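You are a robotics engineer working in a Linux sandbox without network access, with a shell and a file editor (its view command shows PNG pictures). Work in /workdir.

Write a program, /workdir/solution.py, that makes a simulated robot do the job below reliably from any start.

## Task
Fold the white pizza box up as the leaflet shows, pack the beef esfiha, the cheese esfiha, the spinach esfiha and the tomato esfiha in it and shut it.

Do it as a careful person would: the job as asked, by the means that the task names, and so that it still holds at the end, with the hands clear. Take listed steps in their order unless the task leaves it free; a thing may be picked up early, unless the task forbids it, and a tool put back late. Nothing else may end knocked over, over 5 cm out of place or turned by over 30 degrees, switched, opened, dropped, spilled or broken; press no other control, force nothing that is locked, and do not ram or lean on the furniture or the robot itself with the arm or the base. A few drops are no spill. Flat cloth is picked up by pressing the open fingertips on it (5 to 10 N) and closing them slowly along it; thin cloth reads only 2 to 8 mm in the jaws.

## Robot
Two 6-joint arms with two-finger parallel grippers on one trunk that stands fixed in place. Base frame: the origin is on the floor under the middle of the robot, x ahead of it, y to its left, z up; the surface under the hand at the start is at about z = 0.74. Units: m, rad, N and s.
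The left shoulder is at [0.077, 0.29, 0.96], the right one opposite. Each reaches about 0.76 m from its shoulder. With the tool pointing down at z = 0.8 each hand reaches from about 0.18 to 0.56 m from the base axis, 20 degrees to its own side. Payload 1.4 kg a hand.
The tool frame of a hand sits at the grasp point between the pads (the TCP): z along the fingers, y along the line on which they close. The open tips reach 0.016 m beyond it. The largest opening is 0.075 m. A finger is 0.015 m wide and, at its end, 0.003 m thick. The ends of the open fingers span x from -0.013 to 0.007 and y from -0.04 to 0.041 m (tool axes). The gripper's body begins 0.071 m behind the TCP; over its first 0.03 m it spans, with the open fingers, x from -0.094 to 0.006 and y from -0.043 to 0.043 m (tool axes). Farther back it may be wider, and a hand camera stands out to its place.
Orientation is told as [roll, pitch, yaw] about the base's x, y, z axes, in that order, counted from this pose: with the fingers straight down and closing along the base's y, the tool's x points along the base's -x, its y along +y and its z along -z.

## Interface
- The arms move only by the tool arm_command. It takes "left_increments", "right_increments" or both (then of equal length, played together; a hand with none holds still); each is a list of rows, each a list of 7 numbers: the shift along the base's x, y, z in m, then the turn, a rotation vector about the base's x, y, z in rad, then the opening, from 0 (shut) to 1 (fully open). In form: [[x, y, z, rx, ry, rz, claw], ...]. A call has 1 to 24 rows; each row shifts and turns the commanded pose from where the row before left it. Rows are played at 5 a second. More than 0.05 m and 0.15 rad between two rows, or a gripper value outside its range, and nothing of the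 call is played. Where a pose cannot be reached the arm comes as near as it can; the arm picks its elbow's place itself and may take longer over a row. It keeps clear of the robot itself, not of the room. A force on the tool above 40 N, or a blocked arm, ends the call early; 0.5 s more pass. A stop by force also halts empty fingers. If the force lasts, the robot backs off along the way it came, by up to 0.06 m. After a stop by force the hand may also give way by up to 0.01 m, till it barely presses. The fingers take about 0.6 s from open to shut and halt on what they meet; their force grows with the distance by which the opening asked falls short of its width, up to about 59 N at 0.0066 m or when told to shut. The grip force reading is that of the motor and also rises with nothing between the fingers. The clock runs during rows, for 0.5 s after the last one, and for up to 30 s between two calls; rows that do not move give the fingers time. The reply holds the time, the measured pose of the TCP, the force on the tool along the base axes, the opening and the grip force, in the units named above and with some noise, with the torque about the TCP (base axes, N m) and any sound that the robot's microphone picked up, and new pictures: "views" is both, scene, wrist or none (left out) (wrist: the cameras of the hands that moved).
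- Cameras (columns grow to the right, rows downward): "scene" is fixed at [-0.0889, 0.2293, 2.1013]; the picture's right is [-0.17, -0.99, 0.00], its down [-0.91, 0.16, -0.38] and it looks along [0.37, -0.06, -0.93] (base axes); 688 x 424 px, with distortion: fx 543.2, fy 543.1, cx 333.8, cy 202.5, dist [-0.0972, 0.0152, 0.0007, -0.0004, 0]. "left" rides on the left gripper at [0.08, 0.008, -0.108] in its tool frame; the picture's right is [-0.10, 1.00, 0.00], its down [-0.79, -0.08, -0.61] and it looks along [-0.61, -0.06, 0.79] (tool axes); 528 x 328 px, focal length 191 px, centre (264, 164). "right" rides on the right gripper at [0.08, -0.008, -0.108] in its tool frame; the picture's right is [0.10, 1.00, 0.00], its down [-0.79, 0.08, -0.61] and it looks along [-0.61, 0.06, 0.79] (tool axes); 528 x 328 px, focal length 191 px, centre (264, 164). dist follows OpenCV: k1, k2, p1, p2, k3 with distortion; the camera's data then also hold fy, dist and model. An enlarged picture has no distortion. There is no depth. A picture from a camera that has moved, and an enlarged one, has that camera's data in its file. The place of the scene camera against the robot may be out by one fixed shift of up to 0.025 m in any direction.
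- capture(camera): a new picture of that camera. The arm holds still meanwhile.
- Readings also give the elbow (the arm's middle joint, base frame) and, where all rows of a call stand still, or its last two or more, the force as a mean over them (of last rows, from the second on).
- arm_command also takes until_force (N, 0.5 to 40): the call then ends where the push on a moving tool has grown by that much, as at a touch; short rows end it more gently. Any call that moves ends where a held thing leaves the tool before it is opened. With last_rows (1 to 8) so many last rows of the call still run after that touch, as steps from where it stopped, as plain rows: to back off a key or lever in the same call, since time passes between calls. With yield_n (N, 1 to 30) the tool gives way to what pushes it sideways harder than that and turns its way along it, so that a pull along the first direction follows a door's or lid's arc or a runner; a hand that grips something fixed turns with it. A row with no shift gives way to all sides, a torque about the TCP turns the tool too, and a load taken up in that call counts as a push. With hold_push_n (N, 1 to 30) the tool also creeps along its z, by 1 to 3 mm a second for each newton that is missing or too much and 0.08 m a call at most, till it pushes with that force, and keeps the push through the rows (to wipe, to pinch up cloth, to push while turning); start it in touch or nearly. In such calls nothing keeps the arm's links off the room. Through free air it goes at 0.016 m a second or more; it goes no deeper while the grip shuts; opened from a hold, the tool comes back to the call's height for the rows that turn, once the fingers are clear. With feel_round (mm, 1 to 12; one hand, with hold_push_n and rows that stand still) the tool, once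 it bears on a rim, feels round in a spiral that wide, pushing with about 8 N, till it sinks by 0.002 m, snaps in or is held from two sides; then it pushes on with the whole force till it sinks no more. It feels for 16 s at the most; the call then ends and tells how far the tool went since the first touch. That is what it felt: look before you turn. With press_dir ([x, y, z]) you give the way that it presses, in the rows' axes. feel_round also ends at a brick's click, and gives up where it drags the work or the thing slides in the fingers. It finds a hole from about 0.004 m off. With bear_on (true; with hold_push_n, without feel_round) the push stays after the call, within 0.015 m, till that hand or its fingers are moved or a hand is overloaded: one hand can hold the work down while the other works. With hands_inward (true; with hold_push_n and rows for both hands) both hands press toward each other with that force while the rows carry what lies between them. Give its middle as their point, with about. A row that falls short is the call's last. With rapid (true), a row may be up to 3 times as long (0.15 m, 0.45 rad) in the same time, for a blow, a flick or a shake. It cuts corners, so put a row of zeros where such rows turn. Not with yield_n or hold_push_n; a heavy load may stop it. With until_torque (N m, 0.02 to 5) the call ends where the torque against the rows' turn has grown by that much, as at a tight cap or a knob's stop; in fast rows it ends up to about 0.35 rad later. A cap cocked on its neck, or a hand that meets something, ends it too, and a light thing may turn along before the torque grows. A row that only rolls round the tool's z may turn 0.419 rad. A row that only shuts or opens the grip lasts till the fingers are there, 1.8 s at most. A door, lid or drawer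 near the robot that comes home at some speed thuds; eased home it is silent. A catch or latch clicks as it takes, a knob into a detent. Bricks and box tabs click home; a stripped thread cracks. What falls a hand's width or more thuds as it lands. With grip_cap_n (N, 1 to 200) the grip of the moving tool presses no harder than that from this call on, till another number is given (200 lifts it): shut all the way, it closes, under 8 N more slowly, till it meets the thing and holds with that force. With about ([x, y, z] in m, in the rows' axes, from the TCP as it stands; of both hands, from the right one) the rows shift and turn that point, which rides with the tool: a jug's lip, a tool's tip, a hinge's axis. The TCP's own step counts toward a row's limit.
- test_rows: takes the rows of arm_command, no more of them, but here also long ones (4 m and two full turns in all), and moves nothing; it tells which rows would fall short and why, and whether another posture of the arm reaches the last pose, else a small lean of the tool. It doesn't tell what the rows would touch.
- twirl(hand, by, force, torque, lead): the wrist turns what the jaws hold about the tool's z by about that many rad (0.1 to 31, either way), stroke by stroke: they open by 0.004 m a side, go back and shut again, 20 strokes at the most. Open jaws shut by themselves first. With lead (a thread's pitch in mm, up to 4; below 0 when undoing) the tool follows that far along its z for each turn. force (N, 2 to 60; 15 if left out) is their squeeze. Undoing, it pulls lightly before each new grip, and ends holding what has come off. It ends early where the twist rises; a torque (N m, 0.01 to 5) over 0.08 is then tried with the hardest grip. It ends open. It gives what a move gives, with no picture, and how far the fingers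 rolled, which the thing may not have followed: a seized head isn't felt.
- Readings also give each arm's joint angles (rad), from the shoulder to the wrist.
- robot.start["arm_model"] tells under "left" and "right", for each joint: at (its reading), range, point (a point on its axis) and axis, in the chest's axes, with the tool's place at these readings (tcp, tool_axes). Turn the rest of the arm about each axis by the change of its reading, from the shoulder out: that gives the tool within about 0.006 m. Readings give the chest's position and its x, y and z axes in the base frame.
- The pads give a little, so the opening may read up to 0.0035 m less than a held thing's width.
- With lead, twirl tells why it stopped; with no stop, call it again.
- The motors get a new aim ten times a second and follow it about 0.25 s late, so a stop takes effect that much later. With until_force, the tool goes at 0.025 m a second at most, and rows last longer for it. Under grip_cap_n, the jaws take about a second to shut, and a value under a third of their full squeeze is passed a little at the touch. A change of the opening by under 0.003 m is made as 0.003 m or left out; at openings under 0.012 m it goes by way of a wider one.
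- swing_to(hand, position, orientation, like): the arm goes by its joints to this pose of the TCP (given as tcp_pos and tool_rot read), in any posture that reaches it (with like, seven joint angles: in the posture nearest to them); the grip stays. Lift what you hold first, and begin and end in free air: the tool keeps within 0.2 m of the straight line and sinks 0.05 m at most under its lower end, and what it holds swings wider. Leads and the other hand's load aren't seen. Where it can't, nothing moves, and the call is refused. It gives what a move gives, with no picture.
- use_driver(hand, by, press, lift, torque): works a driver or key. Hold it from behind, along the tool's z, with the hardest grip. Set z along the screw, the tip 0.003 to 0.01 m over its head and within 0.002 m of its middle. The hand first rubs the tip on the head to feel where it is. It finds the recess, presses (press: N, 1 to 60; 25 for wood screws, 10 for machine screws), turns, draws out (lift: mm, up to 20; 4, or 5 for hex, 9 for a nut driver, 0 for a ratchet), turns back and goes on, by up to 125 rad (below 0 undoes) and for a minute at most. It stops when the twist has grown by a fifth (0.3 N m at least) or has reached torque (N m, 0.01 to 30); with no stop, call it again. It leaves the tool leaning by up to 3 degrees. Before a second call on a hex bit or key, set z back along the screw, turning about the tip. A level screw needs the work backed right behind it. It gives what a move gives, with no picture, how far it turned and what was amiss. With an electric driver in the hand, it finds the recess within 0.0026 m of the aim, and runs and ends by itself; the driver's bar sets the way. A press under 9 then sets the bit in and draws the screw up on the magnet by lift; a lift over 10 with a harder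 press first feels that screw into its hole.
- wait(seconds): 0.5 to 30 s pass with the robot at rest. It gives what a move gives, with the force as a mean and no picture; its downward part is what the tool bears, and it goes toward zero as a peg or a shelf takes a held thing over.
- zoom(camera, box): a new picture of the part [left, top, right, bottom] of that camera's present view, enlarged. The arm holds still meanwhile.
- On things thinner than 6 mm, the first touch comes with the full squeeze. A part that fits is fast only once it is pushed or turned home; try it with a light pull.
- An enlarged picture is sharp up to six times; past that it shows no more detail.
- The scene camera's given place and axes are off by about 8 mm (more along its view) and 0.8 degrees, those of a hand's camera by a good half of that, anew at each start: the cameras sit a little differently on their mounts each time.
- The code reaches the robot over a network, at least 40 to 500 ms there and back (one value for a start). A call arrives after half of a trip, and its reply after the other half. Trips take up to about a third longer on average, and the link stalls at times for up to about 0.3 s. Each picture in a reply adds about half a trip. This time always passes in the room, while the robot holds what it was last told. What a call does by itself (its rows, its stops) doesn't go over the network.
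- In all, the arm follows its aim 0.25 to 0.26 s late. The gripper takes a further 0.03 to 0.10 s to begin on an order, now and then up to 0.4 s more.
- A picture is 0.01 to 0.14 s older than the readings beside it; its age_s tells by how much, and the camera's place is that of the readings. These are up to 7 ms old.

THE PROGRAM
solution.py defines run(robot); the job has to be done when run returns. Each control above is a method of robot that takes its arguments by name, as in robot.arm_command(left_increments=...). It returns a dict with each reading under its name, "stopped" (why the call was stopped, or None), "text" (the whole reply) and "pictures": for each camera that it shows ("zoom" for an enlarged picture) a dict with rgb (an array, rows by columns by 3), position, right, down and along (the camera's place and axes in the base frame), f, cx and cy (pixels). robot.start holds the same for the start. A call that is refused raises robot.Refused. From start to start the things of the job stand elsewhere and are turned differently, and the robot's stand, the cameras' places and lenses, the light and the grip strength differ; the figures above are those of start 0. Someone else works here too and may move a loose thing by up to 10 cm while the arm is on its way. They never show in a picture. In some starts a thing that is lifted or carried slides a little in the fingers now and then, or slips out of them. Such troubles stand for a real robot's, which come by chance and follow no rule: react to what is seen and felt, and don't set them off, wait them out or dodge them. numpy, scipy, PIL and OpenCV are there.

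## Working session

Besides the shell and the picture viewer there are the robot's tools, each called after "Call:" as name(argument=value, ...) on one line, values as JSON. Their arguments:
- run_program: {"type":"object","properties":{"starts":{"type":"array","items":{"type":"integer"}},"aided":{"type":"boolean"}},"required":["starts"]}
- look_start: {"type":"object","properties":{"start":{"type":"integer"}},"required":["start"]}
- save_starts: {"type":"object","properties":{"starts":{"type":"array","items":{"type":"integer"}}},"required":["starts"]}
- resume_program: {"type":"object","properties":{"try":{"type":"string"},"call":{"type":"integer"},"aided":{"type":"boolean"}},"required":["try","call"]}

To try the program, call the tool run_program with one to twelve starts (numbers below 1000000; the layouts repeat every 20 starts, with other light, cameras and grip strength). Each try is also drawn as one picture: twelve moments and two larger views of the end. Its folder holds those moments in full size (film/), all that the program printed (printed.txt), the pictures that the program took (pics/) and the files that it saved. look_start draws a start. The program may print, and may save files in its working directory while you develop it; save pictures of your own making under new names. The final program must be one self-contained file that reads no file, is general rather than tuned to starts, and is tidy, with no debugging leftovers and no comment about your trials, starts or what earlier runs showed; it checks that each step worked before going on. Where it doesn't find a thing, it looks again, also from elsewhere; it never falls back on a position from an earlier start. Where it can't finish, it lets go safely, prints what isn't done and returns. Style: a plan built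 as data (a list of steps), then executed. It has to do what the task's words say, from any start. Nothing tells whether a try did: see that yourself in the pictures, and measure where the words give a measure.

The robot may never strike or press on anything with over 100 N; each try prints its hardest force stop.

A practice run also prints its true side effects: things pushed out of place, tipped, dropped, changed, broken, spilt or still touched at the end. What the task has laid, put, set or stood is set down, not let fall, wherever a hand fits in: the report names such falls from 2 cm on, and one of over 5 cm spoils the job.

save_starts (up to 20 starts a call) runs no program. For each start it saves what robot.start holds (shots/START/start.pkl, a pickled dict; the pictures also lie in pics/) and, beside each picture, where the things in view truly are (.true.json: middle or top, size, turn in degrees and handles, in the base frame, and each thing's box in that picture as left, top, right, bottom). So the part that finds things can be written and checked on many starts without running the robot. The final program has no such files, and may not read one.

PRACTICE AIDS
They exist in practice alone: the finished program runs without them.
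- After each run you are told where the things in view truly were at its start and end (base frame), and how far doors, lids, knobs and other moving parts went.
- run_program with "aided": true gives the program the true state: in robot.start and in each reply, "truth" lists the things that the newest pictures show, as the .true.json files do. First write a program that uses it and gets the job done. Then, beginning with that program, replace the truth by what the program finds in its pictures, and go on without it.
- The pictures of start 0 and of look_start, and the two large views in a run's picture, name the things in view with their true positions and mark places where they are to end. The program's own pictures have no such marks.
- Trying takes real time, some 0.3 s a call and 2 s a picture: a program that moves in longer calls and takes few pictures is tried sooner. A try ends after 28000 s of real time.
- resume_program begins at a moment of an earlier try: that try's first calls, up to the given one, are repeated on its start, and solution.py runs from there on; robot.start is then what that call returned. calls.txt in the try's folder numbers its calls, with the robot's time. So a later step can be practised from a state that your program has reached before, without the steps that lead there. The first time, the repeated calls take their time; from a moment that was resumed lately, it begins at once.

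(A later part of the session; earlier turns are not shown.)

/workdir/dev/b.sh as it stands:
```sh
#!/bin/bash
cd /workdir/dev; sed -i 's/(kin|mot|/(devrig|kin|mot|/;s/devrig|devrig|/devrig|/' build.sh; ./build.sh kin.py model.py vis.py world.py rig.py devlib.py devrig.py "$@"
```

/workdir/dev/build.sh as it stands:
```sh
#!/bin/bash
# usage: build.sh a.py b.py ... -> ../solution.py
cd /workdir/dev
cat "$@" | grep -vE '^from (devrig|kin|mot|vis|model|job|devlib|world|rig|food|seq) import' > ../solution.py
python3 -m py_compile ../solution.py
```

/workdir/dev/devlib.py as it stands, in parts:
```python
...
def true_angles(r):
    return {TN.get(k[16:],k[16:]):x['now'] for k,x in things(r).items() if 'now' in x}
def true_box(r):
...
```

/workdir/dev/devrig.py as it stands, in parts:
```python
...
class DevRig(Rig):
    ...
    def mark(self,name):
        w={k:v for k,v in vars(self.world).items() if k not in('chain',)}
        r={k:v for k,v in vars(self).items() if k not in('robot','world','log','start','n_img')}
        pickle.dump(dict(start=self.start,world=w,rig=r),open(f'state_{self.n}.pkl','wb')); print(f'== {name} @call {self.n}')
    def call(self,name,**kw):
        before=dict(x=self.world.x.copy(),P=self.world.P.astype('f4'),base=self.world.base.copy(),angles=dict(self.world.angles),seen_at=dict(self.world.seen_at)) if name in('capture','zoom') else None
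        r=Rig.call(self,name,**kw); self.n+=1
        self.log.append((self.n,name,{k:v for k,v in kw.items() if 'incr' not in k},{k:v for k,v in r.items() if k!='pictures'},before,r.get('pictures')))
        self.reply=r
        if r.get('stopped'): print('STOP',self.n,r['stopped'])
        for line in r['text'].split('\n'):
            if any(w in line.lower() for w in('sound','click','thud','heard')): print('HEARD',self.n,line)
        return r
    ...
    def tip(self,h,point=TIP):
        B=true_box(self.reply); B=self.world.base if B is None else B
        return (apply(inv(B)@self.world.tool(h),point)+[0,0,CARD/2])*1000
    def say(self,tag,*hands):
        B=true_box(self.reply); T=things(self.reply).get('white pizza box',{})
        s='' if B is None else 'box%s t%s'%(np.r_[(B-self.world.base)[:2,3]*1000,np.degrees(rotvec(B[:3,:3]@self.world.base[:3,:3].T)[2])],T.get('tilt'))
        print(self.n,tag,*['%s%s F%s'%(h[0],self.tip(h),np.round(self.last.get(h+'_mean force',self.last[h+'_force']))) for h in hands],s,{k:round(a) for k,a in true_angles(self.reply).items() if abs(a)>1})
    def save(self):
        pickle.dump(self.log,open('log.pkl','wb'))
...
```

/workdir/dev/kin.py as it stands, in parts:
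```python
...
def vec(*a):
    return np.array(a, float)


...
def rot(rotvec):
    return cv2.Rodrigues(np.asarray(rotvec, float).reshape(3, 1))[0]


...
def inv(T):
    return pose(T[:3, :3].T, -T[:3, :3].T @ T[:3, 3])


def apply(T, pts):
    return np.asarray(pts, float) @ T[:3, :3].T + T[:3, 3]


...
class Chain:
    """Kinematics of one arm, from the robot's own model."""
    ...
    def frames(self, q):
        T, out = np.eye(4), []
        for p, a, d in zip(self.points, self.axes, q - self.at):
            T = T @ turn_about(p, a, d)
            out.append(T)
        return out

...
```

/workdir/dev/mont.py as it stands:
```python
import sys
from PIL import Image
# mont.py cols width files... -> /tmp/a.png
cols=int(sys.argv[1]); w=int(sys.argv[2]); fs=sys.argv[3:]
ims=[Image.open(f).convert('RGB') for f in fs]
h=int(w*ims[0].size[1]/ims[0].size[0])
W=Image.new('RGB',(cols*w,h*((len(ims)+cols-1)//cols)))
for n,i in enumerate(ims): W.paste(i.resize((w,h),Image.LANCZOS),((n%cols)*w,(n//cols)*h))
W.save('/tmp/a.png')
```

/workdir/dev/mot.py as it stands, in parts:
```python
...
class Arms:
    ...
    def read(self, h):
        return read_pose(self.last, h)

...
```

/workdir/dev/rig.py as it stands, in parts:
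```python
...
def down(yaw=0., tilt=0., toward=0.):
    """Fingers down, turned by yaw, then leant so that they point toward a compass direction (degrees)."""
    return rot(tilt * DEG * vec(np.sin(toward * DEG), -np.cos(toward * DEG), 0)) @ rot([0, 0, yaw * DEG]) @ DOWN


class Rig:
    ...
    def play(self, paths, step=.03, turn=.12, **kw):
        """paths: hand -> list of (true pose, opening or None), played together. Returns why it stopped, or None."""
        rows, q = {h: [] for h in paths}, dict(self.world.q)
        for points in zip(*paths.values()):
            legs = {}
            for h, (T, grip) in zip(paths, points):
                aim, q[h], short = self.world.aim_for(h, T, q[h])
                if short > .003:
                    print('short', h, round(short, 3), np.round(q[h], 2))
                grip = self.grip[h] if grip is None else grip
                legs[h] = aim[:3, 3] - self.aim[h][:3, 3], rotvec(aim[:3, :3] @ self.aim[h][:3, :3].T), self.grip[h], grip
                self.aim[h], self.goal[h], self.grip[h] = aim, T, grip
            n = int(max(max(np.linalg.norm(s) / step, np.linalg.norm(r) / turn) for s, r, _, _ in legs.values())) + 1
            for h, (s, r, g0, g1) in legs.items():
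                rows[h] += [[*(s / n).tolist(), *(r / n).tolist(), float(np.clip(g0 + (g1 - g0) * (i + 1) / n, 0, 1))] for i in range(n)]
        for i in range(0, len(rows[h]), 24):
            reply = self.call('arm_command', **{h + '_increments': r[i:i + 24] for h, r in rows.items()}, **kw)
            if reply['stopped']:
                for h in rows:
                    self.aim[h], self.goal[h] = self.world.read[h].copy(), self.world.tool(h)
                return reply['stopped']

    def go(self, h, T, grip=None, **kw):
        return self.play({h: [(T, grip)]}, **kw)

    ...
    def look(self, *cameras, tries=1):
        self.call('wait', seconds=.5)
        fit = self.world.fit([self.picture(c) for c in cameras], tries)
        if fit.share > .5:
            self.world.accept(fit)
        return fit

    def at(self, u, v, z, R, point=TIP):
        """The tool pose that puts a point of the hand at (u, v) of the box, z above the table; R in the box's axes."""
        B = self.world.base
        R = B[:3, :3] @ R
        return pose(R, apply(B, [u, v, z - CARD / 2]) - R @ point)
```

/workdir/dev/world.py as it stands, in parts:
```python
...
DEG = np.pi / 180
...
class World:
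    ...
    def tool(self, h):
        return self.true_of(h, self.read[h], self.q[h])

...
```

Call:
resume_program(try="008_start17", call=28, aided=true)

```text
start 17: the program ran to its end; ended at 70 s after 31 calls; force stops 0; side effects: esfiha box is still touched; picture: runs/009_start17/film.png
truly, at the start (base frame, m): white pizza box middle [0.381, 0.153, 0.741], turned 14.0 degrees; beef esfiha middle [0.253, -0.211, 0.752], turned -97.0 degrees; white pizza box inside top [0.381, 0.155, 0.743], turned 14.0 degrees; cheese esfiha middle [0.327, -0.163, 0.752], turned -27.0 degrees; spinach esfiha middle [0.388, -0.227, 0.752], turned 43.0 degrees; tomato esfiha middle [0.462, -0.179, 0.752], turned 113.0 degrees; esfiha tray middle [0.358, -0.195, 0.744], turned -97.0 degrees; white pizza box left side middle [0.269, 0.125, 0.741], turned to 0.0 degrees (shut 90.0, open 0.0); white pizza box left front ear middle [0.299, 0.006, 0.741], turned to -0.0 degrees (shut 90.0, open 0.0); white pizza box front wall middle [0.41, 0.036, 0.741], turned to -0.0 degrees (shut 90.0, open 0.0); white pizza box wall top middle [0.417, 0.009, 0.741], turned to -0.0 degrees (shut 90.0, open 0.0); white pizza box inner wall middle [0.424, -0.017, 0.741], turned to 0.0 degrees (shut 90.0, open 0.0); white pizza box left back ear middle [0.24, 0.242, 0.741], turned to 0.0 degrees (shut 90.0, open 0.0); white pizza box back wall middle [0.352, 0.27, 0.741], turned to -0.0 degrees (shut 90.0, open 0.0); white pizza box right side middle [0.494, 0.181, 0.741], turned to 0.0 degrees (shut 90.0, open 0.0); white pizza box right front ear middle [0.523, 0.062, 0.741], turned to -0.0 degrees (shut 90.0, open 0.0)
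truly, at the end (base frame, m): white pizza box middle [0.381, 0.153, 0.741], turned 14.0 degrees; white pizza box inside top [0.381, 0.155, 0.743], turned 14.0 degrees; cheese esfiha middle [0.327, -0.163, 0.752], turned -27.0 degrees; spinach esfiha middle [0.388, -0.227, 0.752], turned 43.0 degrees; tomato esfiha middle [0.462, -0.179, 0.752], turned 113.0 degrees; white pizza box front wall middle [0.411, 0.036, 0.741], turned to 0.0 degrees (shut 90.0, open 0.0); white pizza box left side middle [0.269, 0.125, 0.741], turned to 0.0 degrees (shut 90.0, open 0.0); white pizza box wall top middle [0.417, 0.01, 0.742], turned to -0.0 degrees (shut 90.0, open 0.0); white pizza box left back ear middle [0.24, 0.242, 0.742], turned to 0.0 degrees (shut 90.0, open 0.0); white pizza box inner wall middle [0.424, -0.017, 0.742], turned to -0.0 degrees (shut 90.0, open 0.0); white pizza box right side middle [0.494, 0.181, 0.741], turned to 0.0 degrees (shut 90.0, open 0.0); white pizza box left front ear middle [0.299, 0.007, 0.742], turned to 0.0 degrees (shut 90.0, open 0.0); white pizza box right front ear middle [0.523, 0.062, 0.742], turned to 0.0 degrees (shut 90.0, open 0.0); white pizza box back wall middle [0.352, 0.271, 0.741], turned to 0.0 degrees (shut 90.0, open 0.0); white pizza box left lid wing middle [0.221, 0.36, 0.741], turned to 0.0 degrees (shut 90.0, open 0.0); white pizza box right back ear middle [0.465, 0.298, 0.742], turned to 0.0 degrees (shut 90.0, open 0.0)
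truly, parts that move: white pizza box left side turns from 90 (shut) to 0 (open) degrees: 0 at the start, 0 to 0 on the way, 0 at the end; white pizza box left front ear turns from 90 (shut) to 0 (open) degrees: -0 at the start, -0 to -0 on the way, 0 at the end; white pizza box front wall turns from 90 (shut) to 0 (open) degrees: -0 at the start, -0 to -0 on the way, 0 at the end; white pizza box wall top turns from 90 (shut) to 0 (open) degrees: -0 at the start, -0 to -0 on the way, -0 at the end; white pizza box inner wall turns from 90 (shut) to 0 (open) degrees: 0 at the start, 0 to 0 on the way, -0 at the end; white pizza box left back ear turns from 90 (shut) to 0 (open) degrees: 0 at the start, 0 to 0 on the way, 0 at the end; white pizza box back wall turns from 90 (shut) to 0 (open) degrees: -0 at the start, -0 to -0 on the way, 0 at the end; white pizza box right side turns from 90 (shut) to 0 (open) degrees: 0 at the start, 0 to 0 on the way, 0 at the end
look 32 0.93 [ 1.3 -2.5 -0.1] {}
34 pressed r[ -3.6 -52.6   4.8] F[-3. -5. 11.] box[0. 0. 0.] t0 {}
look 38 0.87 [ 0.5  1.  -0.2] {}
39 z5 l[-143.4   34.3    9.7] F[ 1. -1.  2.] box[0. 0. 0.] t0 {}
40 z3 l[-142.8   34.7    7.3] F[-1.  0.  1.] box[0. 0. 0.] t0 {}
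41 z1 l[-143.3   34.7    5.5] F[0. 0. 1.] box[0. 0. 0.] t0 {}
42 z-1 l[-142.6   34.6    3.2] F[-1.  0.  1.] box[0. 0. 0.] t0 {}
43 z-3 l[-142.2   34.9    1.6] F[-1. -1.  6.] box[0. 0. 0.] t0 {}
== ready @call 44
45 u142 z1 l[-140.3   35.4    5.3] F[-1. -0. -0.] box[0. 0. 0.] t0 {}
46 u140 z1 l[-136.8   34.1    5.6] F[ 1. -2. -1.] box[0.  0.2 0. ] t0 {}
47 u138 z1 l[-134.9   34.3    5.6] F[-1.  1.  1.] box[0.  0.2 0. ] t0 {}
48 u136 z1 l[-132.5   34.9    4.9] F[-3.  2.  1.] box[0.  0.2 0. ] t0 {}
49 u136 z4 l[-131.6   35.6    7.6] F[-0. -1. -0.] box[0.  0.2 0. ] t0 {}
50 u136 z7 l[-132.    35.7   10.5] F[ 2. -2. -3.] box[0.  0.2 0. ] t0 {}
51 u135 z11 l[-130.2   35.4   15.2] F[ 0.  0. -1.] box[0.  0.2 0. ] t0 {}
52 u133 z16 l[-128.5   35.2   19.1] F[ 1. -1. -2.] box[0.  0.2 0. ] t0 {}
53 u128 z24 l[-127.5   35.6   21.2] F[-1. -1. -2.] box[0.  0.2 0. ] t0 {}
54 u120 z30 l[-127.4   35.6   21.2] F[ 0.  0. -1.] box[0.  0.2 0. ] t0 {}
55 u110 z33 l[-127.4   35.6   21.3] F[-1.  0. -2.] box[0.  0.2 0. ] t0 {}
56 u100 z33 l[-127.4   35.5   21.3] F[ 0. -0. -1.] box[0.  0.2 0. ] t0 {}
57 u95 z33 l[-127.3   35.5   21.3] F[-0. -1. -2.] box[0.  0.2 0. ] t0 {}
58 u110 z33 l[-141.7   36.    22.2] F[ 2. -0.  0.] box[0.  0.2 0. ] t0 {}
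59 u130 z33 l[-162.5   36.3   22.1] F[ 3. -2. -1.] box[0.  0.2 0. ] t0 {}
```

```bash
cd /workdir; python3 -c "
import pickle
L=pickle.load(open('runs/009_start17/log.pkl','rb'))
for n,name,kw,r,_,_ in L:
    if n in (35,36,39,53,54,58): print(n,name,kw,[k for k in r if 'left' not in k and 'right' not in k]); print('\n'.join(l for l in r['text'].split('\n') if not l.startswith(('left_','right_','chest'))))
" | head -c 5000; python3 dev/mont.py 2 800 runs/009_start17/film/0[79]*.png runs/009_start17/fit_038.jpg
```

```text
35 arm_command {} ['stopped', 'text', 'time_s', 'chest position', 'chest axes', 'truth']
time_s: 51.5
left hand out of reach, approached as far as the arm can: row 16 (row 16: the arm would meet the other arm; short by 0.017 m and 0.087 rad)
left joints allow a turn about the tool's z of: [1.571, 0.0]
36 arm_command {} ['stopped', 'text', 'time_s', 'chest position', 'chest axes', 'truth']
time_s: 52.6
left joints allow a turn about the tool's z of: [0.524, -0.349]
39 arm_command {} ['stopped', 'text', 'time_s', 'chest position', 'chest axes', 'truth']
time_s: 54.8
left joints allow a turn about the tool's z of: [0.524, -0.524]
53 arm_command {} ['stopped', 'text', 'time_s', 'chest position', 'chest axes', 'truth']
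time_s: 65.6
left hand out of reach, approached as far as the arm can: row 1 (row 1: the arm would meet the other arm; short by 0.007 m and 0.0 rad)
left joints allow a turn about the tool's z of: [0.698, 0.0]
54 arm_command {} ['stopped', 'text', 'time_s', 'chest position', 'chest axes', 'truth']
time_s: 66.4
left hand out of reach, approached as far as the arm can: row 1 (row 1: the arm would meet the other arm; short by 0.011 m and 0.0 rad)
left joints allow a turn about the tool's z of: [0.698, 0.0]
58 arm_command {} ['stopped', 'text', 'time_s', 'chest position', 'chest axes', 'truth']
time_s: 69.5
left joints allow a turn about the tool's z of: [0.524, -0.349]
```

View /tmp/a.png

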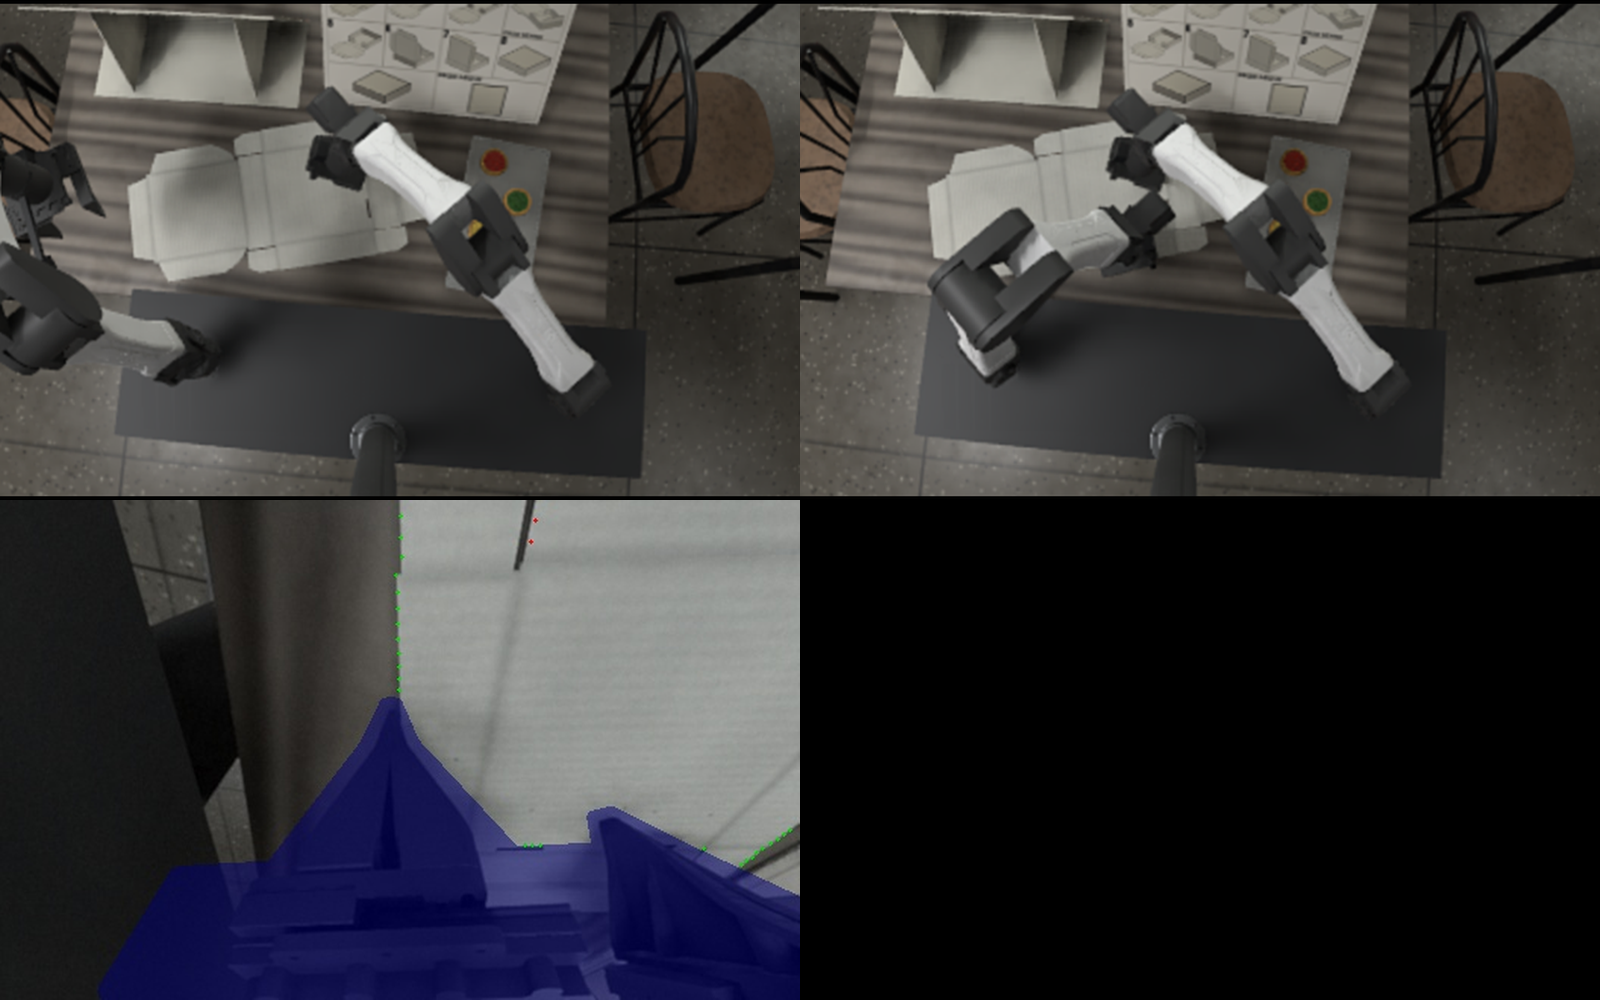

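```bash
cd /workdir/dev; python3 - <<'E'
s=open('rig.py').read()
s=s.replace("""            if reply['stopped']:
                for h in rows:
                    self.aim[h], self.goal[h] = self.world.read[h].copy(), self.world.tool(h)
                return reply['stopped']
""","""            if reply['stopped'] or 'out of reach' in reply['text']:
                for h in rows:
                    self.aim[h], self.goal[h] = self.world.read[h].copy(), self.world.tool(h)
                return reply['stopped'] or 'out of reach'
""")
open('rig.py','w').write(s)
s=open('devrig.py').read()
s=s.replace("('sound','click','thud','heard')","('sound','click','thud','heard','out of reach')")
open('devrig.py','w').write(s)
E
python3 - <<'E'
import sys; sys.path.insert(0,'/workdir/dev')
import pickle,numpy as np
from kin import *
np.set_printoptions(precision=3,suppress=True,linewidth=200)
s=pickle.load(open('/workdir/shots/17/start.pkl','rb'))
for h in('left','right'):
    c=Chain(s,h); print(h,c.range.T)
    q=np.zeros(6); q[4]=1.57
    F=c.frames(q); 
    print(np.array([np.r_[apply(f,p),f[:3,:3]@a] for f,p,a in zip(F,c.points,c.axes)])); print(F[-1]@c.tool)
    print([apply(inv(c.tool),p) for p in c.points[3:]])
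E
cat > e6.py <<'E'
def run(robot):
    A=DevRig(robot,resume='/workdir/runs/008_start17/state_28.pkl'); W=A.world
    R=down(70,42,60)
    A.go('right',A.at(0.03,-.06,.08,R),0); A.go('right',A.at(0.03,-.06,.015,R),0); A.look('right')
    A.go('right',A.at(0.03,-.06,-.004,R),0); A.say('pressed','right')
    R=down(-90,10,0)
    A.go('left',A.at(-.146,.04,.08,R),0); A.go('left',A.at(-.146,.04,.012,R),0); A.look('left')
    for z in (3,1,-1,-3):
        A.go('left',A.at(-.146,.04,z/1000,R),0); A.say('z%d'%z,'left')
    A.go('left',A.at(-.146,.04,-.001,R),0); A.mark('ready')
    for u,z in ((140,-1),(137,-1),(134,-1),(134,4),(134,8),(133,13),(130,18),(126,24),(120,30),(110,33),(130,33),(100,33),(130,33),(92,33),(130,33),(80,33),(130,33)):
        A.go('left',A.at(-u/1000,.04,z/1000,R),0); A.say('u%d z%d'%(u,z),'left')
    A.save()
E
./b.sh e6.py
```

```text
left [[-2.583 -1.536  0.035 -1.536  0.035 -2.059]
 [ 3.019  2.059  3.054  1.536  3.107  2.059]]
[[ 0.06   0.3    0.919  0.     0.    -1.   ]
 [ 0.08   0.3    0.96   0.     1.     0.   ]
 [ 0.08   0.3    1.224  0.     1.    -0.   ]
 [ 0.02   0.3    1.469  0.     1.     0.   ]
 [-0.019  0.3    1.543 -1.     0.    -0.   ]
 [ 0.02   0.3    1.578  0.     0.001 -1.   ]]
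[[ 1.    -0.    -0.     0.064]
 [ 0.     1.    -0.001  0.3  ]
 [ 0.     0.001  1.     1.709]
 [ 0.     0.     0.     1.   ]]
[array([-0.044,  0.   , -0.24 ]), array([-0.077, -0.022, -0.166]), array([-0.044, -0.   , -0.131])]
right [[-2.583 -1.536  0.035 -1.536  0.035 -2.059]
 [ 3.019  2.059  3.054  1.536  3.107  2.059]]
[[ 0.06  -0.3    0.919  0.     0.     1.   ]
 [ 0.08  -0.3    0.96   0.     1.     0.   ]
 [ 0.08  -0.3    1.224  0.     1.     0.   ]
 [ 0.02  -0.3    1.469  0.     1.    -0.   ]
 [-0.019 -0.3    1.543  1.    -0.    -0.   ]
 [ 0.02  -0.3    1.578  0.     0.001  1.   ]]
[[ 1.    -0.     0.     0.064]
 [ 0.     1.     0.001 -0.3  ]
 [-0.    -0.001  1.     1.709]
 [ 0.     0.     0.     1.   ]]
[array([-0.044,  0.   , -0.24 ]), array([-0.082,  0.01 , -0.166]), array([-0.044,  0.   , -0.131])]
```

Call:
resume_program(try="008_start17", call=28, aided=true)

```text
start 17: the program ran to its end; ended at 71 s after 31 calls; force stops 0; side effects: esfiha box is still touched; picture: runs/010_start17/film.png
truly, at the start (base frame, m): white pizza box middle [0.381, 0.153, 0.741], turned 14.0 degrees; beef esfiha middle [0.253, -0.211, 0.752], turned -97.0 degrees; white pizza box inside top [0.381, 0.155, 0.743], turned 14.0 degrees; cheese esfiha middle [0.327, -0.163, 0.752], turned -27.0 degrees; spinach esfiha middle [0.388, -0.227, 0.752], turned 43.0 degrees; tomato esfiha middle [0.462, -0.179, 0.752], turned 113.0 degrees; esfiha tray middle [0.358, -0.195, 0.744], turned -97.0 degrees; white pizza box left side middle [0.269, 0.125, 0.741], turned to 0.0 degrees (shut 90.0, open 0.0); white pizza box left front ear middle [0.299, 0.006, 0.741], turned to -0.0 degrees (shut 90.0, open 0.0); white pizza box front wall middle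 [0.41, 0.036, 0.741], turned to -0.0 degrees (shut 90.0, open 0.0); white pizza box wall top middle [0.417, 0.009, 0.741], turned to -0.0 degrees (shut 90.0, open 0.0); white pizza box inner wall middle [0.424, -0.017, 0.741], turned to 0.0 degrees (shut 90.0, open 0.0); white pizza box left back ear middle [0.24, 0.242, 0.741], turned to 0.0 degrees (shut 90.0, open 0.0); white pizza box back wall middle [0.352, 0.27, 0.741], turned to -0.0 degrees (shut 90.0, open 0.0); white pizza box right side middle [0.494, 0.181, 0.741], turned to 0.0 degrees (shut 90.0, open 0.0); white pizza box right front ear middle [0.523, 0.062, 0.741], turned to -0.0 degrees (shut 90.0, open 0.0)
truly, at the end (base frame, m): white pizza box middle [0.386, 0.159, 0.741], turned 14.0 degrees; white pizza box inside top [0.386, 0.161, 0.743], turned 14.0 degrees; spinach esfiha middle [0.388, -0.227, 0.752], turned 43.0 degrees; tomato esfiha middle [0.462, -0.179, 0.752], turned 113.0 degrees; white pizza box front wall middle [0.416, 0.042, 0.742], turned to 0.0 degrees (shut 90.0, open 0.0); white pizza box left side middle [0.274, 0.131, 0.742], turned to 0.0 degrees (shut 90.0, open 0.0); white pizza box wall top middle [0.423, 0.016, 0.742], turned to -0.0 degrees (shut 90.0, open 0.0); white pizza box left back ear middle [0.245, 0.247, 0.742], turned to 0.2 degrees (shut 90.0, open 0.0); white pizza box right front ear middle [0.529, 0.069, 0.742], turned to 0.0 degrees (shut 90.0, open 0.0); white pizza box inner wall middle [0.43, -0.01, 0.742], turned to -0.0 degrees (shut 90.0, open 0.0); white pizza box right side middle [0.498, 0.188, 0.742], turned to 0.1 degrees (shut 90.0, open 0.0); white pizza box left front ear middle [0.305, 0.012, 0.742], turned to 0.0 degrees (shut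 90.0, open 0.0); white pizza box back wall middle [0.356, 0.276, 0.741], turned to 0.0 degrees (shut 90.0, open 0.0); white pizza box left lid wing middle [0.224, 0.365, 0.742], turned to 0.0 degrees (shut 90.0, open 0.0); white pizza box right back ear middle [0.468, 0.304, 0.742], turned to 0.0 degrees (shut 90.0, open 0.0); white pizza box lid middle [0.328, 0.388, 0.742], turned to -0.0 degrees (shut 90.0, open 0.0)
truly, parts that move: white pizza box left side turns from 90 (shut) to 0 (open) degrees: 0 at the start, 0 to 0.1 on the way, 0 at the end; white pizza box left front ear turns from 90 (shut) to 0 (open) degrees: -0 at the start, -0 to -0 on the way, 0 at the end; white pizza box front wall turns from 90 (shut) to 0 (open) degrees: -0 at the start, -0 to -0 on the way, 0 at the end; white pizza box wall top turns from 90 (shut) to 0 (open) degrees: -0 at the start, -0 to -0 on the way, -0 at the end; white pizza box inner wall turns from 90 (shut) to 0 (open) degrees: 0 at the start, 0 to 0 on the way, -0 at the end; white pizza box left back ear turns from 90 (shut) to 0 (open) degrees: 0 at the start, 0 to 0.2 on the way, 0.2 at the end; white pizza box back wall turns from 90 (shut) to 0 (open) degrees: -0 at the start, -0 to -0 on the way, 0 at the end; white pizza box right side turns from 90 (shut) to 0 (open) degrees: 0 at the start, 0 to 0.1 on the way, 0.1 at the end
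look 32 0.85 [1.9 2.4 3.4] {}
33 pressed r[ 27.4 -59.4   5.4] F[-5. -6. 11.] box[3.8 4.8 0.5] t0 {}
look 37 0.91 [-4.3 -0.1 -0.5] {}
38 z3 l[-152.1   36.3    3.1] F[ 0. -1. -1.] box[4.  5.2 0.6] t0 {}
39 z1 l[-151.4   36.7    1.9] F[-3.  2.  8.] box[4.  5.2 0.6] t0 {}
40 z-1 l[-151.3   37.2    1.5] F[-4. -2. 19.] box[4.  5.2 0.6] t0 {}
41 z-3 l[-151.7   37.7    1.3] F[-5. -2. 28.] box[4.  5.2 0.6] t0 {}
== ready @call 42
43 u140 z-1 l[-151.    37.8    1.4] F[-6. -4. 21.] box[4.2 5.2 0.6] t0 {}
44 u137 z-1 l[-150.7   37.8    1.5] F[-5. -5. 22.] box[4.2 5.2 0.6] t0 {}
45 u134 z-1 l[-150.4   37.8    1.4] F[-8. -5. 22.] box[4.2 5.2 0.6] t0 {}
46 u134 z4 l[-144.6   37.3    2.9] F[-1. -0. -0.] box[4.4 5.8 0.5] t0 {}
47 u134 z8 l[-142.6   37.1    6.1] F[-1. -1. -2.] box[4.8 6.  0.4] t0 {}
48 u133 z13 l[-139.2   36.    11.6] F[ 1. -1. -3.] box[4.8 6.  0.4] t0 {}
49 u130 z18 l[-136.8   36.1   16.7] F[-0. -1. -1.] box[4.8 6.  0.4] t0 {}
50 u126 z24 l[-131.8   36.2   23.1] F[-1. -1. -1.] box[4.8 6.2 0.5] t0 {}
51 u120 z30 l[-125.3   36.2   29.4] F[ 0. -0. -2.] box[4.8 6.2 0.5] t0 {}
52 u110 z33 l[-115.1   35.5   32.7] F[-2.  0.  0.] box[4.8 6.2 0.5] t0 {}
53 u130 z33 l[-135.1   36.    31.9] F[ 3. -2. -2.] box[4.8 6.2 0.5] t0 {}
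54 u100 z33 l[-106.    35.3   33.4] F[-1.  2.  1.] box[4.8 6.2 0.5] t0 {}
55 u130 z33 l[-135.6   36.4   31.8] F[ 1. -0.  0.] box[4.8 6.2 0.5] t0 {}
56 u92 z33 l[-96.4  34.6  31.7] F[-2.  1.  1.] box[4.8 6.4 0.3] t0 {}
57 u130 z33 l[-135.9   35.    31.8] F[ 2. -3. -3.] box[4.8 6.4 0.3] t0 {}
58 u80 z33 l[-84.7  35.2  33.6] F[-3.  2.  1.] box[4.8 6.4 0.3] t0 {}
59 u130 z33 l[-135.    36.4   32.2] F[ 1. -0. -2.] box[4.8 6.4 0.3] t0 {}
```

```bash
cd /workdir/dev; cat >> devrig.py <<'E'
def rebase(A,h):
    A.aim[h],A.goal[h]=A.world.read[h].copy(),A.world.tool(h)
def still(A,h,n,grip=None,**kw):
    if grip is not None: A.grip[h]=grip
    r=A.call('arm_command',**{h+'_increments':[[0,0,0,0,0,0,A.grip[h]]]*n},**kw)
    return r
def extra(r):
    return [l for l in r['text'].split('\n') if not l.startswith(('left_','right_','chest','time_s')) and 'joints allow' not in l]
def sync(A):
    B=true_box(A.reply)
    if B is not None: A.world.base=B
E
cat > e7.py <<'E'
def run(robot):
    A=DevRig(robot,resume='/workdir/runs/008_start17/state_28.pkl'); W=A.world; h='left'
    g=.062
    def P(ui,zi,ang,g,v=0):   # inner finger pad tip at (ui,zi), hand rolled by ang (outer finger up)
        return A.at(ui,v,zi,rot([0,ang*DEG,0])@down(-90),vec(0,g/2,.016))
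    def say(tag):
        o=A.last['left_opening']
        print(A.n,tag,'in',A.tip(h,vec(0,o/2,.016)),'out',A.tip(h,vec(0,-o/2,.016)),'o%.1f g%.1f'%(o*1000,A.last['left_finger_force']),np.round(A.last['left_force']),{k:round(a) for k,a in true_angles(A.reply).items() if abs(a)>.6},(true_box(A.reply)-W.base)[:2,3]*1000)
    A.go(h,P(-.084,.06,-2,g),g/.075); A.go(h,P(-.084,.015,-2,g),g/.075); A.look(h)
    A.go(h,P(-.084,.006,-2,g)); say('hover')
    r=still(A,h,8,hold_push_n=8); say('push8'); print(extra(r))
    r=still(A,h,2); say('after')
    rebase(A,h)
    r=still(A,h,8,hold_push_n=8,bear_on=True); say('push8b')
    r=still(A,h,10,grip=0,hold_push_n=8,grip_cap_n=4,bear_on=True); say('closed'); print(extra(r))
    rebase(A,h); A.mark('pinched')
    for k in range(4):
        o=A.last['left_opening']; T=W.tool(h); piv=T[:3,:3]@vec(0,o/2,0.016); ax=W.base[:3,1]
        r=A.call('arm_command',left_increments=[[0,0,0,*(ax*2.5*DEG).tolist(),0]]*4,about=piv.tolist(),hold_push_n=8,bear_on=True); say('rot%d'%(10*k+10))
    A.call('capture',camera='left')
    r=still(A,h,4,grip=.9,hold_push_n=8); say('released'); r=still(A,h,5); say('released')
    A.save()
E
./b.sh e7.py
```

```text
(no output)
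```

Call:
resume_program(try="008_start17", call=28, aided=true)

```text
start 17: the program ran to its end; ended at 69 s after 16 calls; force stops 0; side effects: esfiha box left side is still touched; picture: runs/011_start17/film.png
truly, at the start (base frame, m): white pizza box middle [0.381, 0.153, 0.741], turned 14.0 degrees; beef esfiha middle [0.253, -0.211, 0.752], turned -97.0 degrees; white pizza box inside top [0.381, 0.155, 0.743], turned 14.0 degrees; cheese esfiha middle [0.327, -0.163, 0.752], turned -27.0 degrees; spinach esfiha middle [0.388, -0.227, 0.752], turned 43.0 degrees; tomato esfiha middle [0.462, -0.179, 0.752], turned 113.0 degrees; esfiha tray middle [0.358, -0.195, 0.744], turned -97.0 degrees; white pizza box left side middle [0.269, 0.125, 0.741], turned to 0.0 degrees (shut 90.0, open 0.0); white pizza box left front ear middle [0.299, 0.006, 0.741], turned to -0.0 degrees (shut 90.0, open 0.0); white pizza box front wall middle [0.41, 0.036, 0.741], turned to -0.0 degrees (shut 90.0, open 0.0); white pizza box wall top middle [0.417, 0.009, 0.741], turned to -0.0 degrees (shut 90.0, open 0.0); white pizza box inner wall middle [0.424, -0.017, 0.741], turned to 0.0 degrees (shut 90.0, open 0.0); white pizza box left back ear middle [0.24, 0.242, 0.741], turned to 0.0 degrees (shut 90.0, open 0.0); white pizza box back wall middle [0.352, 0.27, 0.741], turned to -0.0 degrees (shut 90.0, open 0.0); white pizza box right side middle [0.494, 0.181, 0.741], turned to 0.0 degrees (shut 90.0, open 0.0); white pizza box right front ear middle [0.523, 0.062, 0.741], turned to -0.0 degrees (shut 90.0, open 0.0)
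truly, at the end (base frame, m): white pizza box middle [0.36, 0.146, 0.741], turned 11.0 degrees; beef esfiha middle [0.253, -0.211, 0.752], turned -97.0 degrees; white pizza box inside top [0.359, 0.148, 0.743], turned 11.0 degrees; cheese esfiha middle [0.327, -0.163, 0.752], turned -27.0 degrees; spinach esfiha middle [0.388, -0.227, 0.752], turned 43.0 degrees; tomato esfiha middle [0.462, -0.179, 0.752], turned 113.0 degrees; white pizza box left side middle [0.246, 0.124, 0.741], turned to 0.0 degrees (shut 90.0, open 0.0); white pizza box left front ear middle [0.27, 0.004, 0.742], turned to 0.1 degrees (shut 90.0, open 0.0); white pizza box left back ear middle [0.223, 0.242, 0.741], turned to 0.1 degrees (shut 90.0, open 0.0); white pizza box front wall middle [0.383, 0.028, 0.742], turned to 0.0 degrees (shut 90.0, open 0.0); white pizza box back wall middle [0.336, 0.265, 0.742], turned to 0.1 degrees (shut 90.0, open 0.0); white pizza box wall top middle [0.389, 0.001, 0.742], turned to -0.0 degrees (shut 90.0, open 0.0); white pizza box inner wall middle [0.394, -0.026, 0.742], turned to -0.0 degrees (shut 90.0, open 0.0); white pizza box right side middle [0.473, 0.169, 0.742], turned to -0.0 degrees (shut 90.0, open 0.0); esfiha tray middle [0.358, -0.195, 0.744], turned -97.0 degrees; white pizza box left lid wing middle [0.21, 0.361, 0.742], turned to 0.0 degrees (shut 90.0, open 0.0)
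truly, parts that move: white pizza box left side turns from 90 (shut) to 0 (open) degrees: 0 at the start, 0 to 10.4 on the way, 0 at the end; white pizza box left front ear turns from 90 (shut) to 0 (open) degrees: -0 at the start, -0 to 0.1 on the way, 0.1 at the end; white pizza box front wall turns from 90 (shut) to 0 (open) degrees: -0 at the start, -0 to 0.1 on the way, 0 at the end; white pizza box wall top turns from 90 (shut) to 0 (open) degrees: -0 at the start, -0 to -0 on the way, -0 at the end; white pizza box inner wall turns from 90 (shut) to 0 (open) degrees: 0 at the start, 0 to 0 on the way, -0 at the end; white pizza box left back ear turns from 90 (shut) to 0 (open) degrees: 0 at the start, 0 to 0.1 on the way, 0.1 at the end; white pizza box back wall turns from 90 (shut) to 0 (open) degrees: -0 at the start, -0 to 0.1 on the way, 0.1 at the end; white pizza box right side turns from 90 (shut) to 0 (open) degrees: 0 at the start, 0 to 0 on the way, -0 at the end
look 32 0.95 [-0.3  1.3 -0.5] {}
33 hover in [-84.7  -1.4   4.5] out [-147.6   -1.2    2.5] o62.9 g0.1 [1. 0. 2.] {} [0. 0.]
34 push8 in [-84.   -0.3   3.7] out [-146.8   -0.1    1.4] o62.9 g0.0 [-1. -2. 10.] {} [0. 0.]
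[]
35 after in [-84.   -0.3   3.7] out [-146.8   -0.1    1.4] o62.9 g0.0 [-1. -2. 10.] {} [0. 0.]
36 push8b in [-84.   -0.3   3.7] out [-146.8   -0.1    1.4] o62.9 g0.1 [-2. -2. 10.] {} [0. 0.]
37 closed in [-84.8  -1.    3.8] out [-138.9   -1.2    1.3] o54.2 g2.3 [ 1. -1. 11.] {} [-1.4 -0.2]
[]
== pinched @call 37
38 rot10 in [-87.7  -0.3   3.3] out [-139.4   -0.3   10.1] o52.1 g4.7 [-2. -1. 12.] {'sideN': 10} [-0.4  0. ]
39 rot20 in [-92.1  -2.    5. ] out [-114.9   -2.4   12. ] o23.8 g0.0 [ 1. -0.  5.] {} [-8.2 -3. ]
40 rot30 in [-100.4   -3.7    5.5] out [-100.4   -3.7    5.5] o0.0 g0.1 [-0.  0.  1.] {} [-14.6  -5.2]
41 rot40 in [-100.5   -4.1    5.3] out [-100.5   -4.1    5.3] o0.0 g0.2 [-0.  2.  5.] {} [-21.  -7.]
43 released in [-97.5  -3.3   2.7] out [-144.   -10.9   50.4] o67.0 g0.1 [ 1. -3. 13.] {} [-21.4  -6.8]
44 released in [-97.5  -3.3   2.7] out [-144.   -10.9   50.4] o67.0 g0.1 [ 0. -2. 14.] {} [-21.4  -6.8]
```

```bash
cd /workdir/dev; cat > e7.py <<'E'
def run(robot):
    A=DevRig(robot,resume='/workdir/runs/008_start17/state_28.pkl'); W=A.world; h='left'
    g=.068
    def P(ui,zi,ang,g,v=0):   # inner finger pad tip at (ui,zi), hand rolled by ang (outer finger up)
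        return A.at(ui,v,zi,rot([0,ang*DEG,0])@down(-90),vec(0,g/2,.016))
    def say(tag):
        o=A.last['left_opening']
        print(A.n,tag,'in',A.tip(h,vec(0,o/2,.016))[::2],'out',A.tip(h,vec(0,-o/2,.016))[::2],'o%.1f g%.1f'%(o*1000,A.last['left_finger_force']),np.round(A.last['left_force']),np.round(A.last['left_torque']*100),{k:round(a,1) for k,a in true_angles(A.reply).items() if abs(a)>.6},(true_box(A.reply)-W.base)[:2,3]*1000)
    A.go(h,P(-.078,.06,-2.5,g),g/.075); A.go(h,P(-.078,.015,-2.5,g),g/.075); A.look(h)
    A.go(h,P(-.078,.006,-2.5,g))
    r=still(A,h,10,hold_push_n=16); say('push')
    r=still(A,h,10,grip=0,hold_push_n=16,grip_cap_n=9); say('closed')
    rebase(A,h); A.mark('pinched')
    for k in range(10):
        o=A.last['left_opening']; T=W.tool(h); piv=T[:3,:3]@vec(0,o/2,0.016); ax=W.base[:3,1]
        r=A.call('arm_command',left_increments=[[0,0,0,*(ax*2*DEG).tolist(),0]]*2,about=piv.tolist(),hold_push_n=16); say('rot%d'%(4*k+4))
        if A.last['left_opening']<.04: break
    r=still(A,h,4,grip=.95,hold_push_n=16); say('released'); r=still(A,h,5); say('released')
    A.save()
E
./b.sh e7.py
```

```text
(no output)
```

Call:
resume_program(try="008_start17", call=28, aided=true)

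```text
start 17: the program ran to its end; ended at 65 s after 14 calls; force stops 0; side effects: esfiha box is still touched; picture: runs/012_start17/film.png
truly, at the start (base frame, m): white pizza box middle [0.381, 0.153, 0.741], turned 14.0 degrees; beef esfiha middle [0.253, -0.211, 0.752], turned -97.0 degrees; white pizza box inside top [0.381, 0.155, 0.743], turned 14.0 degrees; cheese esfiha middle [0.327, -0.163, 0.752], turned -27.0 degrees; spinach esfiha middle [0.388, -0.227, 0.752], turned 43.0 degrees; tomato esfiha middle [0.462, -0.179, 0.752], turned 113.0 degrees; esfiha tray middle [0.358, -0.195, 0.744], turned -97.0 degrees; white pizza box left side middle [0.269, 0.125, 0.741], turned to 0.0 degrees (shut 90.0, open 0.0); white pizza box left front ear middle [0.299, 0.006, 0.741], turned to -0.0 degrees (shut 90.0, open 0.0); white pizza box front wall middle [0.41, 0.036, 0.741], turned to -0.0 degrees (shut 90.0, open 0.0); white pizza box wall top middle [0.417, 0.009, 0.741], turned to -0.0 degrees (shut 90.0, open 0.0); white pizza box inner wall middle [0.424, -0.017, 0.741], turned to 0.0 degrees (shut 90.0, open 0.0); white pizza box left back ear middle [0.24, 0.242, 0.741], turned to 0.0 degrees (shut 90.0, open 0.0); white pizza box back wall middle [0.352, 0.27, 0.741], turned to -0.0 degrees (shut 90.0, open 0.0); white pizza box right side middle [0.494, 0.181, 0.741], turned to 0.0 degrees (shut 90.0, open 0.0); white pizza box right front ear middle [0.523, 0.062, 0.741], turned to -0.0 degrees (shut 90.0, open 0.0)
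truly, at the end (base frame, m): white pizza box middle [0.371, 0.15, 0.741], turned 13.0 degrees; beef esfiha middle [0.253, -0.211, 0.752], turned -97.0 degrees; white pizza box inside top [0.37, 0.151, 0.743], turned 13.0 degrees; cheese esfiha middle [0.327, -0.163, 0.752], turned -27.0 degrees; spinach esfiha middle [0.388, -0.227, 0.752], turned 43.0 degrees; tomato esfiha middle [0.462, -0.179, 0.752], turned 113.0 degrees; white pizza box left side middle [0.258, 0.124, 0.742], turned to 1.9 degrees (shut 90.0, open 0.0); white pizza box left front ear middle [0.285, 0.004, 0.742], turned to 0.0 degrees (shut 90.0, open 0.0); white pizza box left back ear middle [0.231, 0.241, 0.742], turned to 0.1 degrees (shut 90.0, open 0.0); white pizza box front wall middle [0.398, 0.032, 0.742], turned to 0.0 degrees (shut 90.0, open 0.0); white pizza box back wall middle [0.344, 0.267, 0.742], turned to 0.1 degrees (shut 90.0, open 0.0); white pizza box wall top middle [0.404, 0.005, 0.742], turned to -0.0 degrees (shut 90.0, open 0.0); white pizza box inner wall middle [0.41, -0.021, 0.742], turned to -0.0 degrees (shut 90.0, open 0.0); white pizza box right side middle [0.483, 0.175, 0.742], turned to 0.0 degrees (shut 90.0, open 0.0); esfiha tray middle [0.358, -0.195, 0.744], turned -97.0 degrees; white pizza box left lid wing middle [0.214, 0.36, 0.742], turned to 0.0 degrees (shut 90.0, open 0.0)
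truly, parts that move: white pizza box left side turns from 90 (shut) to 0 (open) degrees: 0 at the start, 0 to 13.9 on the way, 1.9 at the end; white pizza box left front ear turns from 90 (shut) to 0 (open) degrees: -0 at the start, -0 to -0 on the way, 0 at the end; white pizza box front wall turns from 90 (shut) to 0 (open) degrees: -0 at the start, -0 to -0 on the way, 0 at the end; white pizza box wall top turns from 90 (shut) to 0 (open) degrees: -0 at the start, -0 to -0 on the way, -0 at the end; white pizza box inner wall turns from 90 (shut) to 0 (open) degrees: 0 at the start, 0 to 0 on the way, -0 at the end; white pizza box left back ear turns from 90 (shut) to 0 (open) degrees: 0 at the start, 0 to 0.1 on the way, 0.1 at the end; white pizza box back wall turns from 90 (shut) to 0 (open) degrees: -0 at the start, -0 to 0.1 on the way, 0.1 at the end; white pizza box right side turns from 90 (shut) to 0 (open) degrees: 0 at the start, 0 to 0 on the way, 0 at the end
  0. -1. -0.  0. -1. -0.  0. -1. -0.  0. -1. -0.  0. -1. -0.  0. -1. -0.  0. -1. -0.  0. -1. -0.  0. -1. -0.  0. -1. -0.  0. -1. -0.  0. -1. -0.  0.
 -1. -0.  0. -1. -0.  0. -1. -0.  0. -1. -0.  0. -1. -0.  0. -1. -0.  0. -1. -0.  0. -1. -0.  0. -1. -0.  0. -1. -0.  0. -1. -0.  0. -1. -0.  0. -1. -0.  0. -1. -0.  0. -1. -0.  0. -1. -0.  0. -1.
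 -0.  0. -1. -0.  0. -1. -0.  0. -1. -0.  0. -1. -0.  0. -1. -0.  0. -1. -0.  0. -1. -0.  0. -1. -0.  0. -1. -0.  0. -1. -0.  0. -1. -0.  0. -1. -0.  0. -1. -0.  0. -1. -0.  0. -1. -0.  0. -1. -0.
  0. -1. -0.  0. -1. -0.  0. -1. -0.  0. -1. -0.  0. -1. -0.  0. -1. -0.  0. -1. -0.  0. -1. -0.  0. -1. -0.  0. -1. -0.  0. -1. -0.  0. -1. -0.  0. -1. -0.  0. -1. -0.  0. -1. -0.  0. -1. -0.  0.
 -1. -0.  0. -1. -0.  0. -1. -0.  0. -1. -0.  0. -1. -0.  0. -1. -0.  0. -1. -0.  0. -1. -0.  0. -1. -0.  0. -1. -0.  0. -1. -0.  0. -1. -0.  0. -1. -0.  0. -1. -0.  0. -1. -0.  0. -1. -0.  0. -1.
 -0.  0. -1. -0.  0. -1. -0.  0. -1. -0.  0. -1. -0.  0. -1. -0.  0. -1. -0.  0. -1. -0.  0. -1. -0.  0. -1. -0.  0. -1. -0.  0. -1. -0.  0. -1. -0.  0. -1. -0.  0. -1. -0.  0. -1. -0.  0. -1. -0.
  0. -1. -0.  0. -1. -0.] {'sideN': 1.9} [-10.8  -3.4]
42 released in [-81.8   3.1] out [-147.5   27.6] o70.1 g0.0 [ 1. -5. 19.] [ 0. -1. -0.  0. -1. -0.  0. -1. -0.  0. -1. -0.  0. -1. -0.  0. -1. -0.  0. -1. -0.  0. -1. -0.  0. -1. -0.  0. -1. -0.  0. -1. -0.  0. -1. -0.  0. -1. -0.  0. -1. -0.  0. -1. -0.  0. -1. -0.  0.
 -1. -0.  0. -1. -0.  0. -1. -0.  0. -1. -0.  0. -1. -0.  0. -1. -0.  0. -1. -0.  0. -1. -0.  0. -1. -0.  0. -1. -0.  0. -1. -0.  0. -1. -0.  0. -1. -0.  0. -1. -0.  0. -1. -0.  0. -1. -0.  0. -1.
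 -0.  0. -1. -0.  0. -1. -0.  0. -1. -0.  0. -1. -0.  0. -1. -0.  0. -1. -0.  0. -1. -0.  0. -1. -0.  0. -1. -0.  0. -1. -0.  0. -1. -0.  0. -1. -0.  0. -1. -0.  0. -1. -0.  0. -1. -0.  0. -1. -0.
  0. -1. -0.  0. -1. -0.  0. -1. -0.  0. -1. -0.  0. -1. -0.  0. -1. -0.  0. -1. -0.  0. -1. -0.  0. -1. -0.  0. -1. -0.  0. -1. -0.  0. -1. -0.  0. -1. -0.  0. -1. -0.  0. -1. -0.  0. -1. -0.  0.
 -1. -0.  0. -1. -0.  0. -1. -0.  0. -1. -0.  0. -1. -0.  0. -1. -0.  0. -1. -0.  0. -1. -0.  0. -1. -0.  0. -1. -0.  0. -1. -0.  0. -1. -0.  0. -1. -0.  0. -1. -0.  0. -1. -0.  0. -1. -0.  0. -1.
 -0.  0. -1. -0.  0. -1. -0.  0. -1. -0.  0. -1. -0.  0. -1. -0.  0. -1. -0.  0. -1. -0.  0. -1. -0.  0. -1. -0.  0. -1. -0.  0. -1. -0.  0. -1. -0.  0. -1. -0.  0. -1. -0.  0. -1. -0.  0. -1. -0.
  0. -1. -0.  0. -1. -0.] {'sideN': 1.9} [-10.8  -3.4]
```

```bash
cd /workdir; python3 - <<'E'
import re
s=open('runs/012_start17/printed.txt').read()
s=re.sub(r'\[[^\[\]]{100,}\]','',s,flags=re.S); print(s[:2500])
E
sed -i "s/np.round(A.last\['left_torque'\]\*100)/np.round(np.array(A.last['left_torque'])*100)/" dev/e7.py
```

```text
look 32 0.96 [-0.3  1.3 -0.6] {}
34 push in [-80.1   3.6] out [-149.     0.8] o68.9 g0.1 [-1. -0. 18.]  {} [0. 0.]
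35 closed in [-81.    3.3] out [-138.5    0.7] o57.6 g10.6 [-3. -1. 18.]  {} [-4.2 -1.2]
== pinched @call 35
36 rot4 in [-81.3   3. ] out [-138.9    4.3] o57.6 g10.3 [-5. -1. 16.]  {'sideN': 4.5} [-4.2 -1.2]
37 rot8 in [-81.7   2.6] out [-138.8    7.6] o57.4 g8.8 [-4. -3. 20.]  {'sideN': 8.9} [-4.2 -1.2]
38 rot12 in [-81.8   2.8] out [-138.2   11.8] o57.1 g7.6 [-3. -2. 18.]  {'sideN': 13.9} [-4.2 -1.2]
39 rot16 in [-82.   3.] out [-137.6   16.2] o57.1 g6.0 [-1. -1. 16.]  {'sideN': 13.9} [-4.2 -1.2]
40 rot20 in [-84.6   3.9] out [-113.5   12.5] o30.2 g0.0 [ 4. -3. 11.]  {'sideN': 1.9} [-9.8 -3.2]
41 released in [-81.8   3.1] out [-147.5   27.6] o70.1 g0.1 [ 1. -4. 20.]  {'sideN': 1.9} [-10.8  -3.4]
42 released in [-81.8   3.1] out [-147.5   27.6] o70.1 g0.0 [ 1. -5. 19.]  {'sideN': 1.9} [-10.8  -3.4]
```

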